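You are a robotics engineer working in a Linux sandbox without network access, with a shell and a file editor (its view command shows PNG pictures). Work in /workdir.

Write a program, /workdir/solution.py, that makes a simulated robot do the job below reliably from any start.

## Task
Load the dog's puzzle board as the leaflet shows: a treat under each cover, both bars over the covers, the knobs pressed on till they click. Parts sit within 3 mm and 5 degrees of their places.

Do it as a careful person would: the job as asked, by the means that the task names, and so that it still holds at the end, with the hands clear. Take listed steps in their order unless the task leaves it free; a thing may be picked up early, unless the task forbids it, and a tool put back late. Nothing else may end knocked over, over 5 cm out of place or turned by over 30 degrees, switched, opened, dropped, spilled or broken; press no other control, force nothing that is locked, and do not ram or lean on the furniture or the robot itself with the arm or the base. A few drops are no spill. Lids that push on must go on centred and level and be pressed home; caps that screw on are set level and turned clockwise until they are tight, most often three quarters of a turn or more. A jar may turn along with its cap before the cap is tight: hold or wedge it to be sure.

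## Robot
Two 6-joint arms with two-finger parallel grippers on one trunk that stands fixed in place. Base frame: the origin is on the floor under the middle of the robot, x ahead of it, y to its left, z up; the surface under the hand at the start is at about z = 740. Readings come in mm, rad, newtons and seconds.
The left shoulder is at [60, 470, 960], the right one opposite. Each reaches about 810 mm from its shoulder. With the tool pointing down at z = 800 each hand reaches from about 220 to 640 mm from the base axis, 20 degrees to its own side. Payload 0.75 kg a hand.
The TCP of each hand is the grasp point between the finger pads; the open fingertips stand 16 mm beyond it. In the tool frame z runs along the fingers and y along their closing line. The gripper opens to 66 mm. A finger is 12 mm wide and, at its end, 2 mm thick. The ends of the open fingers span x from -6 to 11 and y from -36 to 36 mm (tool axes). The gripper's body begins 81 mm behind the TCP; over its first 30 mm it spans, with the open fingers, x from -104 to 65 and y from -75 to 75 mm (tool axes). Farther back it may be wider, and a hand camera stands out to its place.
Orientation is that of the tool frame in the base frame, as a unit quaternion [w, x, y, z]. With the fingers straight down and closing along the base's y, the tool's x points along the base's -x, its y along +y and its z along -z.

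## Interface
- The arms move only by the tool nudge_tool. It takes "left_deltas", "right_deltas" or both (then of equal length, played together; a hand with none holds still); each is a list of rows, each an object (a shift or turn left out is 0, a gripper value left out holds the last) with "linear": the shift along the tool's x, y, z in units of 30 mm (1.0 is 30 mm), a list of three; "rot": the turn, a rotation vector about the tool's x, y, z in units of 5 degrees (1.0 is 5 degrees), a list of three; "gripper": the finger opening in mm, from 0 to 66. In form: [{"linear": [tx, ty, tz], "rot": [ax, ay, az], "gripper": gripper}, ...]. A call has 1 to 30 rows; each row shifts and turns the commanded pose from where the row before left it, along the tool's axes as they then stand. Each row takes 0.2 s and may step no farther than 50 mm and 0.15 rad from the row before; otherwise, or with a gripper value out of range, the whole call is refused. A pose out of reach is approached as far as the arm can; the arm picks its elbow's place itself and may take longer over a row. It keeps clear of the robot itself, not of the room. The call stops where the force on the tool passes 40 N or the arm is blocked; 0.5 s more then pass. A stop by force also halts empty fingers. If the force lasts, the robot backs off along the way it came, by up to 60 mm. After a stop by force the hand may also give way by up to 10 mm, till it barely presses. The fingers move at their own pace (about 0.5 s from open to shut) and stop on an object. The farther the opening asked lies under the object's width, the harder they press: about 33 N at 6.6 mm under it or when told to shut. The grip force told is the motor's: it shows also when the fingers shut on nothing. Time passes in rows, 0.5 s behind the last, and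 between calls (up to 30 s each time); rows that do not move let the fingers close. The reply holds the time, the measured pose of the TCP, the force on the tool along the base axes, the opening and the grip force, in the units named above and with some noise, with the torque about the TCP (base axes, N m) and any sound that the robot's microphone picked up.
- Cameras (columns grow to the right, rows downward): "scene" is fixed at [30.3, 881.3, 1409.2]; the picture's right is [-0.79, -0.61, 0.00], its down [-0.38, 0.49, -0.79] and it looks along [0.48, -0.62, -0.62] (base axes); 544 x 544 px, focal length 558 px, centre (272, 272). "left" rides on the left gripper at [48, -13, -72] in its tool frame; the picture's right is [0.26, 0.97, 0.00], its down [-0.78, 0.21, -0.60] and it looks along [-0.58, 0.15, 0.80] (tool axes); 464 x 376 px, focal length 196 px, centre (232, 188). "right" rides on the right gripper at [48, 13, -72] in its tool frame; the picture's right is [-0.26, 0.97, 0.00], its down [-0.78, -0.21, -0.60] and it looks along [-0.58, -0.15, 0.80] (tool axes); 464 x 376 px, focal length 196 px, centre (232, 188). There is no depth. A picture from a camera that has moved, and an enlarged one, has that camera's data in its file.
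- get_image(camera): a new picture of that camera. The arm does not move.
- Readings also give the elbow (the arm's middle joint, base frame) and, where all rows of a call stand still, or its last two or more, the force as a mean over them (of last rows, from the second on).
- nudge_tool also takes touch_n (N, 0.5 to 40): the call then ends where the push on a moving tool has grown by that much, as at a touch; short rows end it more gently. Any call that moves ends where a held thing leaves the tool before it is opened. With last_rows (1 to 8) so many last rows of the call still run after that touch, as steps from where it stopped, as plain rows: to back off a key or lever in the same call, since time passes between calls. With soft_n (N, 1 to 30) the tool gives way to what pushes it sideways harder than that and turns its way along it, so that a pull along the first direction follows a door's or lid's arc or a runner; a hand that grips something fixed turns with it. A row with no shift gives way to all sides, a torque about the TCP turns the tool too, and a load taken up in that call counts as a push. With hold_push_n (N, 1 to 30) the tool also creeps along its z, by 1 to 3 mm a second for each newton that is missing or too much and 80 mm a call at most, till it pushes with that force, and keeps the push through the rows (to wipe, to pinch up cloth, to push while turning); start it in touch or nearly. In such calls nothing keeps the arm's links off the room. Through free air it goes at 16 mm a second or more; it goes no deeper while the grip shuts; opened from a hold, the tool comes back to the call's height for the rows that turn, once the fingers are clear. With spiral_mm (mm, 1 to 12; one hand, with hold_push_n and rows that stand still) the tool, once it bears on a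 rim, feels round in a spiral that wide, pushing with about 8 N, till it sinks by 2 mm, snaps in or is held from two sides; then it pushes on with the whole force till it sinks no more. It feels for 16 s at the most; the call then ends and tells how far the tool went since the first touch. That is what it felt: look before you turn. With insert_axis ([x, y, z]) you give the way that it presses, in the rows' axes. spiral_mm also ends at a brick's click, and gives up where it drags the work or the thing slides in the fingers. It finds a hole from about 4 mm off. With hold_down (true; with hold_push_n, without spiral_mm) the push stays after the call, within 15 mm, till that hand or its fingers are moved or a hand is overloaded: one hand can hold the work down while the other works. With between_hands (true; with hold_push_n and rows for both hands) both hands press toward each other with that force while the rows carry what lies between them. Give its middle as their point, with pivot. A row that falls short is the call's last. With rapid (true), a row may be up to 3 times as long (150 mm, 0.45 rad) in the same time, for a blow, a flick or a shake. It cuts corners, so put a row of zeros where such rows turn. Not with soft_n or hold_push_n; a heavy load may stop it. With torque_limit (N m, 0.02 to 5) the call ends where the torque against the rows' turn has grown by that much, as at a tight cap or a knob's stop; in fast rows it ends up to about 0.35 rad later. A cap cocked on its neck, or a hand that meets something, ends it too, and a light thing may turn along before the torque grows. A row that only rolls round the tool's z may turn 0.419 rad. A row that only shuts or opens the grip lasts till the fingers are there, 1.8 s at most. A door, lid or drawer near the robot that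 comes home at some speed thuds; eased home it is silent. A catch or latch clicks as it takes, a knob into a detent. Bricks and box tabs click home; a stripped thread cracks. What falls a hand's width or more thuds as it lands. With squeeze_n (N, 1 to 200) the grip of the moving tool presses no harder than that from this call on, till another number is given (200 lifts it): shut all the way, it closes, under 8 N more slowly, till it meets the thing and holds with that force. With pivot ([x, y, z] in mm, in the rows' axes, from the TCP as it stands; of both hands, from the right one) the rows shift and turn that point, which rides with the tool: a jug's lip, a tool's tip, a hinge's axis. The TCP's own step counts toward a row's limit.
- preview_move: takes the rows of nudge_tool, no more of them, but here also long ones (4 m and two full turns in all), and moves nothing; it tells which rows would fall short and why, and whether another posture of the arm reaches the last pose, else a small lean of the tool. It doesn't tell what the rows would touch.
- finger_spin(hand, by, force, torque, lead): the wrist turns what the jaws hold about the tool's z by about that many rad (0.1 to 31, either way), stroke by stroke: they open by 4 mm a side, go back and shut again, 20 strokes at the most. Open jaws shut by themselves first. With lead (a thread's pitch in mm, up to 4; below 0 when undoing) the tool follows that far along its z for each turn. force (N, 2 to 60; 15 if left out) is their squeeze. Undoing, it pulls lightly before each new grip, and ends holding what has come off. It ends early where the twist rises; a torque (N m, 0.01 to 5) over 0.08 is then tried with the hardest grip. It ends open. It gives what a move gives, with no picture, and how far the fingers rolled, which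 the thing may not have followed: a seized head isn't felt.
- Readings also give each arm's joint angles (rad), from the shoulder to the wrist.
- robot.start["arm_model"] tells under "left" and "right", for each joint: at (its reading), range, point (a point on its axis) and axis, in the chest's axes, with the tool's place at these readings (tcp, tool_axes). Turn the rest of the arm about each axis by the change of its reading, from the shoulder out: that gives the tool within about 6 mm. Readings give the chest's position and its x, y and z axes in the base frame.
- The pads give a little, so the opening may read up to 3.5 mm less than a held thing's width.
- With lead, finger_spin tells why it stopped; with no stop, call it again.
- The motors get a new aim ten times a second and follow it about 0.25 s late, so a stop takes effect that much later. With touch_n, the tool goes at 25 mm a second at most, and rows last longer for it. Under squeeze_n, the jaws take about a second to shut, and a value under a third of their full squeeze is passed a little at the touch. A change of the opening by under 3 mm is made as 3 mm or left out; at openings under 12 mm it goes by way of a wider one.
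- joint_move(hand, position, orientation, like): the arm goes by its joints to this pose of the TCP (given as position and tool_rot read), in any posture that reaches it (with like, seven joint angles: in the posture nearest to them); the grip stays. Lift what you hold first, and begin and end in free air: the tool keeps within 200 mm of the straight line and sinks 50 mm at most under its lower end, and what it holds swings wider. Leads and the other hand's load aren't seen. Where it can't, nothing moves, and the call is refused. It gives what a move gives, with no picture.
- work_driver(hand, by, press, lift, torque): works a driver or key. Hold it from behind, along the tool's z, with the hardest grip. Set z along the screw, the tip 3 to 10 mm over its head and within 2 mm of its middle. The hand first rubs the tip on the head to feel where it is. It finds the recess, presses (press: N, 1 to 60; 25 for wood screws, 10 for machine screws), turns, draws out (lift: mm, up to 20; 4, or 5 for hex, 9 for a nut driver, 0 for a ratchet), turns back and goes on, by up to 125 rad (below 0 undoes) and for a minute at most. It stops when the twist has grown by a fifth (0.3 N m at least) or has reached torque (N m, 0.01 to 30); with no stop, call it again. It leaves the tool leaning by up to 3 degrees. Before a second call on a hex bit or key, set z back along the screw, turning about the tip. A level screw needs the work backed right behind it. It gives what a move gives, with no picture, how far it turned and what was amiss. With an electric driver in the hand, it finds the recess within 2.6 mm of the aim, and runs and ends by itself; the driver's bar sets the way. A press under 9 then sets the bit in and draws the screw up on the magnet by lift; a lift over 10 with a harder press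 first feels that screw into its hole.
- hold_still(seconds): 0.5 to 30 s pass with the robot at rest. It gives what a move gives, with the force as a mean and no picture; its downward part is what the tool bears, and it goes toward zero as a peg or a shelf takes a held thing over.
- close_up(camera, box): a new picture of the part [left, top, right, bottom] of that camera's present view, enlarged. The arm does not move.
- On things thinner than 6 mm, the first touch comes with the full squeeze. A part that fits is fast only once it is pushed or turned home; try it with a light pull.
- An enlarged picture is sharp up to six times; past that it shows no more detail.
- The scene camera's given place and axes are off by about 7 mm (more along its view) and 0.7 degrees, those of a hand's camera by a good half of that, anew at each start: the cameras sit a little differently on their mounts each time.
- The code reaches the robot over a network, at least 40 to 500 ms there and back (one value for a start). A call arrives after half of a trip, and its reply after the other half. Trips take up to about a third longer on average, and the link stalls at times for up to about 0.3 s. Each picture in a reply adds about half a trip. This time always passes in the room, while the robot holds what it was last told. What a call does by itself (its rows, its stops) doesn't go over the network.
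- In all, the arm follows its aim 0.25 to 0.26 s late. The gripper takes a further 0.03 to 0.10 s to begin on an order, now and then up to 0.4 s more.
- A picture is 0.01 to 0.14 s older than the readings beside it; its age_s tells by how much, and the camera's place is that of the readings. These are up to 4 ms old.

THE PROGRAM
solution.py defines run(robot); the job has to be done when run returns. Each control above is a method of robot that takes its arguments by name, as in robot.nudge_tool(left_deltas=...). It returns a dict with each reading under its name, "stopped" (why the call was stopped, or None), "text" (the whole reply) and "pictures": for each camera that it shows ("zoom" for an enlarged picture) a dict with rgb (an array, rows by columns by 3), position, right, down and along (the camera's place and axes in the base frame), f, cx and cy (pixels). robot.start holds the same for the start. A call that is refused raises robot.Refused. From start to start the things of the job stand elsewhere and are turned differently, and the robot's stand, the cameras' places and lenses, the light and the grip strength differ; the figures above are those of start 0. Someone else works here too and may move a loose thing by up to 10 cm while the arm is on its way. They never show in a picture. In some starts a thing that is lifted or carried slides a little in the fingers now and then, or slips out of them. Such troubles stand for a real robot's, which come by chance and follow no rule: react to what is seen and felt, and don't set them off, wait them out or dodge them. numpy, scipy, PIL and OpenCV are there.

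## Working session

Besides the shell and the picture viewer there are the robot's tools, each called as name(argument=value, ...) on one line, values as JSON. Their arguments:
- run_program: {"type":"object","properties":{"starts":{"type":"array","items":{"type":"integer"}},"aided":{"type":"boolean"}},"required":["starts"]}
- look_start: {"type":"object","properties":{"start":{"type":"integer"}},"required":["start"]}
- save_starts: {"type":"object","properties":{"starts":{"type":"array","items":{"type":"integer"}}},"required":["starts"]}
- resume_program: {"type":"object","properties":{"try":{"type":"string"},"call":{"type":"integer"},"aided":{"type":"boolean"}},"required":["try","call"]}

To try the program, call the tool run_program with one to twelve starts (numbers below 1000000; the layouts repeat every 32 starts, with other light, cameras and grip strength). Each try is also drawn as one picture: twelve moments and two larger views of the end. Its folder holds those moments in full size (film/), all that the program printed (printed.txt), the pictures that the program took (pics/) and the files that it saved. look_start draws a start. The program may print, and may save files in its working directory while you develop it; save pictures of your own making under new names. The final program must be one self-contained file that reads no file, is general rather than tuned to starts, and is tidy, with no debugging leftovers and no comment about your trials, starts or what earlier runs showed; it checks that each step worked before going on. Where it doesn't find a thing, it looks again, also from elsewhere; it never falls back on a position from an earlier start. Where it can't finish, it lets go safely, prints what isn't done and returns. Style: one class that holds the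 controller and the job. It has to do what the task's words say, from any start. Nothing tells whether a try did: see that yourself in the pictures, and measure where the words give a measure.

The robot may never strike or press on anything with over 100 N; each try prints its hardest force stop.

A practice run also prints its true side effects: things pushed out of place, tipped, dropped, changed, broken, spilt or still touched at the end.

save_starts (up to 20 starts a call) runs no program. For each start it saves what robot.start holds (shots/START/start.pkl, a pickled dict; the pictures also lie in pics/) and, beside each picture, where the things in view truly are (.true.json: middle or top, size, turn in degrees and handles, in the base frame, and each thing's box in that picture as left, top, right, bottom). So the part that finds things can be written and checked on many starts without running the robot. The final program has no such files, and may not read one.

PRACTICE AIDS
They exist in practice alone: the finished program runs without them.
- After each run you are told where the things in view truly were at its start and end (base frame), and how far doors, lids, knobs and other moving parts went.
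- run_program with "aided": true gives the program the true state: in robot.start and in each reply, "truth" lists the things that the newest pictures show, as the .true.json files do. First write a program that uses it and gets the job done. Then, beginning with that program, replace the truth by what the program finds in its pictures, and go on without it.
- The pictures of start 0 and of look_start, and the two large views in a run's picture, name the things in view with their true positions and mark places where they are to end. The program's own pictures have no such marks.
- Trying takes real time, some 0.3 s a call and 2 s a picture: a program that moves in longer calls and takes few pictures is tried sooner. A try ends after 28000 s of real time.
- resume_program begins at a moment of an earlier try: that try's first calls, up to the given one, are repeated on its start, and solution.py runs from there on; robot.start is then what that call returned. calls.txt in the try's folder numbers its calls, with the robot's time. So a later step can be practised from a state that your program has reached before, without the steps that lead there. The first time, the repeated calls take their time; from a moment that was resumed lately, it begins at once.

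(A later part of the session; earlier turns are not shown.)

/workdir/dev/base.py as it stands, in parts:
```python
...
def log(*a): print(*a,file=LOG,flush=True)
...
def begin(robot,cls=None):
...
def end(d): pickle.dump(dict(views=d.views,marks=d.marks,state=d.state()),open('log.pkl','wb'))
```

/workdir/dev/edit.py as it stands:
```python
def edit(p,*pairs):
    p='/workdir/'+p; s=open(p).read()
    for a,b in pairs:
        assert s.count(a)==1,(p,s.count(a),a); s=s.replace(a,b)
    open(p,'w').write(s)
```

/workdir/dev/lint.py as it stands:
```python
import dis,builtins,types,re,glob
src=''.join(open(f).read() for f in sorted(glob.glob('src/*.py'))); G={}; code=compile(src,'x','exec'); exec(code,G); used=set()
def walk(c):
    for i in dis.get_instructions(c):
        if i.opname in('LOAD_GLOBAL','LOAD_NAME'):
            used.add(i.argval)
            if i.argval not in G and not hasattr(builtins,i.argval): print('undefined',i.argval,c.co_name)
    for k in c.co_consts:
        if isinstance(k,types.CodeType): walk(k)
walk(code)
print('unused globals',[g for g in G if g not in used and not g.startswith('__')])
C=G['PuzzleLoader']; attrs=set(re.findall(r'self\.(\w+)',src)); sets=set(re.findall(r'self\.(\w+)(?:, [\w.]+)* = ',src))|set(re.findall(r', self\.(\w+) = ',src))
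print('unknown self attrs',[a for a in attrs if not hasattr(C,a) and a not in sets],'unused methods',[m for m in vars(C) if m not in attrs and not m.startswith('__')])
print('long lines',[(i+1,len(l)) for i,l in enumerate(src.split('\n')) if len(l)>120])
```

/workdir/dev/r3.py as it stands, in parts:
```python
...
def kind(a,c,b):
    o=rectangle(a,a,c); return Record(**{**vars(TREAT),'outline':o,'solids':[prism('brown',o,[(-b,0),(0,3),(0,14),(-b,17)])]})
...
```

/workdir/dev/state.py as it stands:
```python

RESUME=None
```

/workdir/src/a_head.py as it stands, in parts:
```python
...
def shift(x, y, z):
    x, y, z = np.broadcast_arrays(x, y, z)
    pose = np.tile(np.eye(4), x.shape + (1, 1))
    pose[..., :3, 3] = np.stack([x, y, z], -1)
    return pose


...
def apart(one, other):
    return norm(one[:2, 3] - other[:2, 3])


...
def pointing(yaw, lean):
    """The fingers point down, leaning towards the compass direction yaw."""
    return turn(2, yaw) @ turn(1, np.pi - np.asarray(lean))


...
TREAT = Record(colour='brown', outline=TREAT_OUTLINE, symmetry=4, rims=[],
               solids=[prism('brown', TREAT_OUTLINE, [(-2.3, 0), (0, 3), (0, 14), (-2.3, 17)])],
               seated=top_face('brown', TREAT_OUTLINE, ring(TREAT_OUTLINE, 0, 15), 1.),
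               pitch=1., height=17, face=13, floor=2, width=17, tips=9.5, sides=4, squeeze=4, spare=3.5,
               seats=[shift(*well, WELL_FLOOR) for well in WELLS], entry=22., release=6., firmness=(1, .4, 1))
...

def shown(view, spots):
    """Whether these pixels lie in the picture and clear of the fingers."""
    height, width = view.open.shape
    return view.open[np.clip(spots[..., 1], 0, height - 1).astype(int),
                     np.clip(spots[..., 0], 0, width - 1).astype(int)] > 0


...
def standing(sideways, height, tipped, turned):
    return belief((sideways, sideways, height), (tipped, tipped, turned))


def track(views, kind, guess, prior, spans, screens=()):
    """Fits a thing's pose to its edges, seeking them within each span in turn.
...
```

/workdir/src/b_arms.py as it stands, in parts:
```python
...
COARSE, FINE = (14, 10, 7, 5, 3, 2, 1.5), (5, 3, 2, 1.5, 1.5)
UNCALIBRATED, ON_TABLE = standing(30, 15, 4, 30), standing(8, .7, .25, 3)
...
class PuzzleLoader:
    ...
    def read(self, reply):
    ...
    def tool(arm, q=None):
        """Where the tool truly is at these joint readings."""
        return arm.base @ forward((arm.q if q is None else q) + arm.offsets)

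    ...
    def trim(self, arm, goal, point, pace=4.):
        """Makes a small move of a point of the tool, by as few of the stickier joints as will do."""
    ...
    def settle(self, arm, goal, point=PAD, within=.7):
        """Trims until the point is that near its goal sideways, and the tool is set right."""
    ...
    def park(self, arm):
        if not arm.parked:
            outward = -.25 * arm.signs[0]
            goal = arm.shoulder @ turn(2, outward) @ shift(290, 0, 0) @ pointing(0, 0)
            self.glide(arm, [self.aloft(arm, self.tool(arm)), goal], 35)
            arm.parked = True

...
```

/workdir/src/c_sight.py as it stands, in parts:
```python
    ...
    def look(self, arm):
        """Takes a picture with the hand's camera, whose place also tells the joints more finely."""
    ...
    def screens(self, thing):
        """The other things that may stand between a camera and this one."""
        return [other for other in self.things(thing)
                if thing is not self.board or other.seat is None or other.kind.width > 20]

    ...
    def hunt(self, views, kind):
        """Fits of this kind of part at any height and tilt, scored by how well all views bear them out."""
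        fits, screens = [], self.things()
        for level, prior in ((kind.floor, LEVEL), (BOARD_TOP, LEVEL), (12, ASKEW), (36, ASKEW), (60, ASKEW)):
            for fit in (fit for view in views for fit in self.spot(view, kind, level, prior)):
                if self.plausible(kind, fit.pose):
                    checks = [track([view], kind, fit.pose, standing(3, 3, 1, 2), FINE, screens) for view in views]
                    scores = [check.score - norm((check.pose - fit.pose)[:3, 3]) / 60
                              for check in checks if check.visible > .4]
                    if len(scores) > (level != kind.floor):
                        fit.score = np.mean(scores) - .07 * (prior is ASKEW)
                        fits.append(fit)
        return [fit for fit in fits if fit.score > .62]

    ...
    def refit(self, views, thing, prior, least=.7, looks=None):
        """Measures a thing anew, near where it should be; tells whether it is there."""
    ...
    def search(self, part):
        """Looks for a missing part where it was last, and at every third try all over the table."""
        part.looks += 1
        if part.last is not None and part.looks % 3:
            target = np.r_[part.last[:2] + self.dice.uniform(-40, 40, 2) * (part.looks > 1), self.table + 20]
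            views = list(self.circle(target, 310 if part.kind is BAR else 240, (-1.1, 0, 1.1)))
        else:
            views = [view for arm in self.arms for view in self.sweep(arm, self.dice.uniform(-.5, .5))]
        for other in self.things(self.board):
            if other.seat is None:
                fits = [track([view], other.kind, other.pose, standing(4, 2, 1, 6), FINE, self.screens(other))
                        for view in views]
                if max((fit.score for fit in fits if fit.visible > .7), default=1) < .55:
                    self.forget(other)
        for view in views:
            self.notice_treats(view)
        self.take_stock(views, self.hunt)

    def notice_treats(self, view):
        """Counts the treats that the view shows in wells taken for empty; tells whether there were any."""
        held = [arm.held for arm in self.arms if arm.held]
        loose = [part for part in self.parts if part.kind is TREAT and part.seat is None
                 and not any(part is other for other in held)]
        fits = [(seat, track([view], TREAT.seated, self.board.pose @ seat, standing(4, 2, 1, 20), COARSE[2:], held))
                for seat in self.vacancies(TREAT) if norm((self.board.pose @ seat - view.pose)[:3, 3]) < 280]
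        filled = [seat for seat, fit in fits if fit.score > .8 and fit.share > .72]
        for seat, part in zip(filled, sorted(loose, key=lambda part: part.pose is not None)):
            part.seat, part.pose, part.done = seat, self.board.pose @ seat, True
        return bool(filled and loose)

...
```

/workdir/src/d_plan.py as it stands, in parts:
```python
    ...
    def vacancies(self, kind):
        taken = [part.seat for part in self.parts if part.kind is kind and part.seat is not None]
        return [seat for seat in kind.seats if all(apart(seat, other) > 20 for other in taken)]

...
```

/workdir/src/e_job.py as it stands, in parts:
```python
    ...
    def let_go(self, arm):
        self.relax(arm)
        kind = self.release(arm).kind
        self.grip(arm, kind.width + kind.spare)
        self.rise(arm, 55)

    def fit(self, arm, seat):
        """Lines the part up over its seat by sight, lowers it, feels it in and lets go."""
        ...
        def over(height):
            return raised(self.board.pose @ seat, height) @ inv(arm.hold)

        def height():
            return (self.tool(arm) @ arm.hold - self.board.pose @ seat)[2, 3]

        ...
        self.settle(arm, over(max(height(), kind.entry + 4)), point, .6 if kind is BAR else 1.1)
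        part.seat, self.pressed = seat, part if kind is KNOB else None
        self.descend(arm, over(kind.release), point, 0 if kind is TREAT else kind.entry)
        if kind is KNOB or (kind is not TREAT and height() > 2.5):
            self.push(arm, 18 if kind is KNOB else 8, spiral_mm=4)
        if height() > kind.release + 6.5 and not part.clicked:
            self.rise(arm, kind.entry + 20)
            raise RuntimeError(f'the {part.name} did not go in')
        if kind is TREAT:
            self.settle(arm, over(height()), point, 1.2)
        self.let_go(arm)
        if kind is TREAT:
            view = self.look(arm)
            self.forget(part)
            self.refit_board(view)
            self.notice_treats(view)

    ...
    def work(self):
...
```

```bash
cd /workdir && python3 - <<'E'
exec(open('dev/edit.py').read())
edit('src/e_job.py',
("""        if kind is TREAT:
            self.settle(arm, over(height()), point, 1.2)
        self.let_go(arm)
""","""        for _ in range(6 * (kind is TREAT)):  # nothing guides a treat, so it is centred by sight to the last
            self.refit([self.look(arm)], self.board, ON_TABLE, .6)
            if apart(self.tool(arm), over(0)) < 1:
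                break
            self.trim(arm, over(min(height(), kind.release + 2)), point)
        self.let_go(arm)
"""))
edit('src/c_sight.py',
("""                    checks = [track([view], kind, fit.pose, standing(3, 3, 1, 2), FINE, screens) for view in views]
""","""                    checks = [track([view], kind, fit.pose, standing(3, 3, 1, 2), FINE, screens)
                              for view in near(views, fit.pose, 470)]
"""),
("""                fits = [track([view], other.kind, other.pose, standing(4, 2, 1, 6), FINE, self.screens(other))
                        for view in views]
""","""                fits = [track([view], other.kind, other.pose, standing(8, 2, 1, 10), spans, self.screens(other))
                        for view in near(views, other.pose, 330) for spans in (FINE, COARSE)]
"""),
("""                for seat in self.vacancies(TREAT) if norm((self.board.pose @ seat - view.pose)[:3, 3]) < 280]""",
"""                for seat in self.vacancies(TREAT) if near([view], self.board.pose @ seat, 280)]"""))
edit('src/a_head.py',
("""def shown(view, spots):""",'''def near(views, pose, distance):
    return [view for view in views if norm((view.pose - pose)[:3, 3]) < distance]


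def shown(view, spots):'''))
edit('src/b_arms.py',("shift(290, 0, 0) @ pointing(0, 0)","shift(290, 0, 100) @ pointing(0, 0)"))
E
cat > dev/tail_treats.py <<'E'
class Treats(Dev):
    def advance(self,stage):
        if stage[0].kind is not TREAT: return True
        return super().advance(stage)
def run(robot):
    d=begin(robot,Treats); t=time.process_time()
    try: d.work()
    except Exception as e: print('ERR',traceback.format_exc()[-900:]); log('ERR',e)
    end(d)
E
python3 dev/lint.py; ./build.sh treats
```

```text
unused globals ['PuzzleLoader']
unknown self attrs [] unused methods ['work']
long lines []
1570 solution.py
```

run_program(starts=[8,7,13], aided=true)

```text
start 8: the program ran to its end; ended at 539 s after 279 calls; force stops 0; side effects: none; picture: runs/024_start8/film.png
truly, at the start (base frame, mm): puzzle board middle [373.0, 99.0, 775.0], turned 90.0 degrees; dog treat middle [496.0, -217.0, 752.0], turned -82.0 degrees; dog treat middle [496.0, -265.0, 752.0], turned -101.0 degrees; dog treat middle [544.0, -216.0, 752.0], turned -85.0 degrees; dog treat middle [544.0, -264.0, 752.0], turned -74.0 degrees; dog treat middle [592.0, -216.0, 752.0], turned -94.0 degrees; dog treat middle [592.0, -264.0, 752.0], turned -79.0 degrees; round cover middle [370.0, 333.0, 759.0], turned 67.0 degrees; square cover middle [527.0, 560.0, 759.0], turned -78.0 degrees; triangle cover middle [565.0, 35.0, 759.0], turned 99.0 degrees; hexagon cover middle [495.0, 354.0, 759.0], turned -82.0 degrees; oval cover middle [641.0, 112.0, 759.0], turned -86.0 degrees; pentagon cover middle [622.0, 461.0, 759.0], turned -156.0 degrees; lock bar middle [536.0, -93.0, 747.0], turned 2.0 degrees; lock bar middle [555.0, -150.0, 747.0], turned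 -180.0 degrees; lock knob middle [726.0, 416.0, 753.0], turned -56.0 degrees
truly, at the end (base frame, mm): puzzle board middle [299.0, 1.0, 775.0], turned 87.0 degrees; dog treat middle [343.0, -31.0, 757.0], turned -3.0 degrees; dog treat middle [338.0, -109.0, 757.0], turned -4.0 degrees; dog treat middle [257.0, 35.0, 757.0], turned -4.0 degrees; dog treat middle [250.0, -44.0, 757.0], turned -4.0 degrees; dog treat middle [259.0, 109.0, 757.0], turned -93.0 degrees; dog treat middle [349.0, 45.0, 757.0], turned -4.0 degrees; round cover middle [370.0, 333.0, 759.0], turned 67.0 degrees; square cover middle [527.0, 560.0, 759.0], turned -78.0 degrees; triangle cover middle [565.0, 35.0, 759.0], turned 99.0 degrees; hexagon cover middle [495.0, 354.0, 759.0], turned -82.0 degrees; oval cover middle [641.0, 112.0, 759.0], turned -86.0 degrees; pentagon cover middle [622.0, 461.0, 759.0], turned -156.0 degrees; lock bar middle [536.0, -93.0, 747.0], turned 2.0 degrees; lock bar middle [555.0, -150.0, 747.0], turned -180.0 degrees; lock knob middle [726.0, 416.0, 753.0], turned -56.0 degrees
Not fitted: round cover, square cover, triangle cover, pentagon cover, oval cover, hexagon cover, bar, bar, knob, knob.

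start 7: the program ran to its end; ended at 501 s after 256 calls; force stops 0; side effects: none; picture: runs/024_start7/film.png
truly, at the start (base frame, mm): puzzle board middle [465.0, -26.0, 775.0], turned 0.0 degrees; dog treat middle [607.0, -399.0, 752.0], turned -109.0 degrees; dog treat middle [586.0, -442.0, 752.0], turned -128.0 degrees; dog treat middle [650.0, -420.0, 752.0], turned -112.0 degrees; dog treat middle [629.0, -463.0, 752.0], turned -101.0 degrees; dog treat middle [693.0, -441.0, 752.0], turned -121.0 degrees; dog treat middle [672.0, -484.0, 752.0], turned -106.0 degrees; round cover middle [454.0, 149.0, 759.0], turned -130.0 degrees; square cover middle [553.0, 445.0, 759.0], turned 101.0 degrees; triangle cover middle [690.0, 241.0, 759.0], turned 176.0 degrees; hexagon cover middle [318.0, 206.0, 759.0], turned -17.0 degrees; oval cover middle [604.0, 190.0, 759.0], turned -98.0 degrees; pentagon cover middle [420.0, 416.0, 759.0], turned 161.0 degrees; lock bar middle [494.0, -192.0, 747.0], turned -179.0 degrees; lock bar middle [427.0, -309.0, 747.0], turned -176.0 degrees; lock knob middle [509.0, 304.0, 753.0], turned -66.0 degrees
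truly, at the end (base frame, mm): puzzle board middle [371.0, 0.0, 775.0], turned -11.0 degrees; dog treat middle [332.0, -39.0, 757.0], turned -12.0 degrees; dog treat middle [258.0, -25.0, 757.0], turned -12.0 degrees; dog treat middle [337.0, 55.0, 757.0], turned -13.0 degrees; dog treat middle [406.0, -56.0, 757.0], turned -9.0 degrees; dog treat middle [484.0, 26.0, 757.0], turned -11.0 degrees; dog treat middle [411.0, 39.0, 757.0], turned -11.0 degrees; round cover middle [454.0, 149.0, 759.0], turned -130.0 degrees; square cover middle [553.0, 445.0, 759.0], turned 101.0 degrees; triangle cover middle [690.0, 241.0, 759.0], turned 176.0 degrees; hexagon cover middle [318.0, 206.0, 759.0], turned -17.0 degrees; oval cover middle [604.0, 190.0, 759.0], turned -98.0 degrees; pentagon cover middle [420.0, 416.0, 759.0], turned 161.0 degrees; lock bar middle [494.0, -192.0, 747.0], turned -179.0 degrees; lock bar middle [427.0, -309.0, 747.0], turned -176.0 degrees; lock knob middle [509.0, 304.0, 753.0], turned -66.0 degrees
Not fitted: round cover, square cover, triangle cover, pentagon cover, oval cover, hexagon cover, bar, bar, knob, knob.

start 13: the program ran to its end; ended at 438 s after 243 calls; force stops 0; side effects: none; picture: runs/024_start13/film.png
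truly, at the start (base frame, mm): puzzle board middle [489.0, 40.0, 775.0], turned -164.0 degrees; dog treat middle [398.0, -347.0, 752.0], turned -112.0 degrees; dog treat middle [375.0, -389.0, 752.0], turned -131.0 degrees; dog treat middle [440.0, -371.0, 752.0], turned -115.0 degrees; dog treat middle [417.0, -413.0, 752.0], turned -104.0 degrees; dog treat middle [482.0, -394.0, 752.0], turned -124.0 degrees; dog treat middle [459.0, -436.0, 752.0], turned -109.0 degrees; round cover middle [777.0, 332.0, 759.0], turned 47.0 degrees; square cover middle [712.0, 495.0, 759.0], turned 10.0 degrees; triangle cover middle [484.0, 364.0, 759.0], turned -19.0 degrees; hexagon cover middle [427.0, 253.0, 759.0], turned 35.0 degrees; oval cover middle [624.0, 342.0, 759.0], turned -63.0 degrees; pentagon cover middle [521.0, 510.0, 759.0], turned 1.0 degrees; lock bar middle [553.0, -185.0, 747.0], turned -8.0 degrees; lock bar middle [509.0, -252.0, 747.0], turned 179.0 degrees; lock knob middle [648.0, 243.0, 753.0], turned -113.0 degrees
truly, at the end (base frame, mm): puzzle board middle [349.0, 10.0, 775.0], turned -179.0 degrees; dog treat middle [377.0, 55.0, 757.0], turned -89.0 degrees; dog treat middle [454.0, 58.0, 757.0], turned -179.0 degrees; dog treat middle [322.0, -38.0, 757.0], turned 0.0 degrees; dog treat middle [303.0, 54.0, 757.0], turned -89.0 degrees; dog treat middle [396.0, -36.0, 757.0], turned -91.0 degrees; dog treat middle [242.0, -43.0, 757.0], turned -1.0 degrees; round cover middle [777.0, 332.0, 759.0], turned 47.0 degrees; square cover middle [712.0, 495.0, 759.0], turned 10.0 degrees; triangle cover middle [484.0, 364.0, 759.0], turned -19.0 degrees; hexagon cover middle [427.0, 253.0, 759.0], turned 35.0 degrees; oval cover middle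 [624.0, 342.0, 759.0], turned -63.0 degrees; pentagon cover middle [521.0, 510.0, 759.0], turned 1.0 degrees; lock bar middle [553.0, -185.0, 747.0], turned -8.0 degrees; lock bar middle [509.0, -252.0, 747.0], turned 179.0 degrees; lock knob middle [648.0, 243.0, 753.0], turned -113.0 degrees
Not fitted: round cover, square cover, triangle cover, pentagon cover, oval cover, hexagon cover, bar, bar, knob, knob.
```

```bash
cd /workdir && ls && wc -l src/*.py && cat build.sh && python3 dev/r5.py 024_start8 024_start7 024_start13
```

```text
build.sh
dev
old
pics
runs
shots
solution.py
src
start0
tmp
  480 src/a_head.py
  223 src/b_arms.py
  315 src/c_sight.py
  150 src/d_plan.py
  272 src/e_job.py
 1440 total
#!/bin/bash
cat src/*.py dev/state.py dev/base.py dev/tail_${1:-job}.py > solution.py && python3 -c "import ast;ast.parse(open('solution.py').read())" && wc -l solution.py
start8 139 r lean   0 hand [ 0.7  0.2  1.4] pad [  1.0   0.0  14.2] letgo [ 0.6 -0.8] 5.6 well [ 0.8 -0.3] rest [-0.5  0.3] board [ 0.4 -0.3] F -1.0 -2.0  1.0 
start8 167 r lean   0 hand [-0.5 -0.1  0.6] pad [  2.3   0.0  13.4] letgo [ 0.5 -1.0] 5.6 well [-0.7 -0.6] rest [-0.7  0.5] board [ 0.1  0.2] F 2.0 2.0 5.0 
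start8 194 r lean   0 hand [ 0.0 -0.1  0.7] pad [  0.0   0.1  12.4] letgo [ 0.6 -0.1] 5.3 well [ 0.1 -0.2] rest [-0.5 -0.0] board [ 0.1  0.4] F -1.0 -2.0  2.0 
start8 221 r lean   5 hand [ 0.1 -0.2  0.1] pad [ 0.6 -0.0 13.4] letgo [-0.2  0.3] 6.5 well [-2.2  2.2] rest [-2.1  2.1] board [ 0.3 -0.1] F -2.0 -2.0  1.0 !!
start8 250 r lean  15 hand [-1.1 -0.0 -0.1] pad [  1.7   0.1  14.3] letgo [-0.2 -0.0] 6.7 well [-2.2  1.4] rest [-0.9  1.4] board [ 0.3  0.1] F -2.0 -2.0  1.0 
start8 278 r lean  20 hand [ 0.6  0.0  1.1] pad [ 0.5 -0.0 15.8] letgo [ 0.1 -0.4] 5.9 well [-0.4 -0.3] rest [-1.1  0.1] board [ 0.1 -0.1] F -1.0 -3.0  1.0 
start7 104 r lean   0 hand [ 0.4  0.5 -0.2] pad [-1.3  0.0 13.2] letgo [ 0.7 -0.3] 6.3 well [ 1.0  0.2] rest [-0.1  0.0] board [ 0.3 -0.4] F -1.0  2.0  1.0 
start7 134 r lean   0 hand [ 0.0  1.0 -0.1] pad [ 1.1 -0.0 14.7] letgo [-0.8 -0.5] 5.6 well [ 0.3 -0.4] rest [ 1.1 -0.9] board [-0.1 -0.3] F -1.0  1.0  1.0 
start7 156 r lean   5 hand [ 0.3  0.8  0.2] pad [  1.5   0.0  14.4] letgo [ 0.8 -0.1] 6.2 well [ 2.0 -0.2] rest [ 0.9 -0.9] board [ 0.2  0.0] F -1.0 -1.0  1.0 
start7 189 r lean  15 hand [-0.5  0.4  0.1] pad [-0.9 -0.1 19.0] letgo [-0.2  0.1] 3.1 well [-1.4  1.8] rest [-0.7  1.3] board [-0.5 -0.3] F -1.0 -1.0  1.0 
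start7 217 r lean  20 hand [-0.5  0.6  0.7] pad [-0.6 -0.0 17.1] letgo [ 0.6  0.4] 3.2 well [-0.6  1.0] rest [-0.7  0.0] board [ 0.4  0.1] F -3.0 -4.0  1.0 
start7 255 r lean  25 hand [-1.1  0.8  1.2] pad [ 1.2 -0.1 16.7] letgo [-1.0  0.0] 5.3 well [-2.3 -0.3] rest [-0.2 -1.1] board [ 0.8 -0.3] F -0.0  1.0  0.0 
start13 102 r lean   0 hand [ 2.2  0.5  1.5] pad [ 0.2 -0.0 14.4] letgo [ 0.4 -0.9] 6.4 well [ 4.0 -1.6] rest [ 1.4 -1.2] board [ 0.1 -0.3] F 1.0 2.0 0.0 !!
start13 136 r lean   0 hand [ 1.2  0.4  0.6] pad [ 1.9 -0.0 15.5] letgo [-0.0  0.5] 4.7 well [ 0.6  1.2] rest [-0.6  0.3] board [-0.3 -0.2] F -1.0 -1.0  1.0 
start13 161 r lean   5 hand [ 1.2  0.2  1.1] pad [ 0.0 -0.1 13.0] letgo [ 0.0 -0.2] 5.8 well [-0.2 -0.2] rest [-1.4 -0.2] board [ 0.1  0.1] F -2.0 -4.0  0.0 
start13 186 r lean  10 hand [ 1.8 -0.1  1.5] pad [ 1.7 -0.1 14.6] letgo [-0.7 -0.4] 6.8 well [ 0.2  0.1] rest [-0.9  0.6] board [-0.0 -0.5] F 0.0 2.0 2.0 
start13 210 r lean  15 hand [ 1.4  0.2  0.7] pad [ 0.1 -0.0 16.1] letgo [-1.0 -0.9] 4.7 well [-0.4 -1.3] rest [-0.8 -0.6] board [-0.5 -0.3] F 2.0 1.0 1.0 
start13 242 r lean  25 hand [-1.6 -0.1  0.3] pad [  1.8   0.1  18.3] letgo [ 0.2 -0.1] 2.4 well [-1.9 -0.8] rest [-0.5 -0.6] board [ 0.3  0.1] F 3.0 2.0 5.0 
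[ 8.9  0.3  0.3  0.6  0.0 -0.2 -0.2  0.1 -0.5  0.1  0.1 -0.1] [ 9.1  1.0  0.4  0.6  0.6  0.4  1.6  1.0  0.8  0.9  0.3  0.2]
[ 1.0 -0.5 -0.0  0.0 -0.4  0.3 -0.6  0.1 -0.3 -0.1  0.2  0.0]
```

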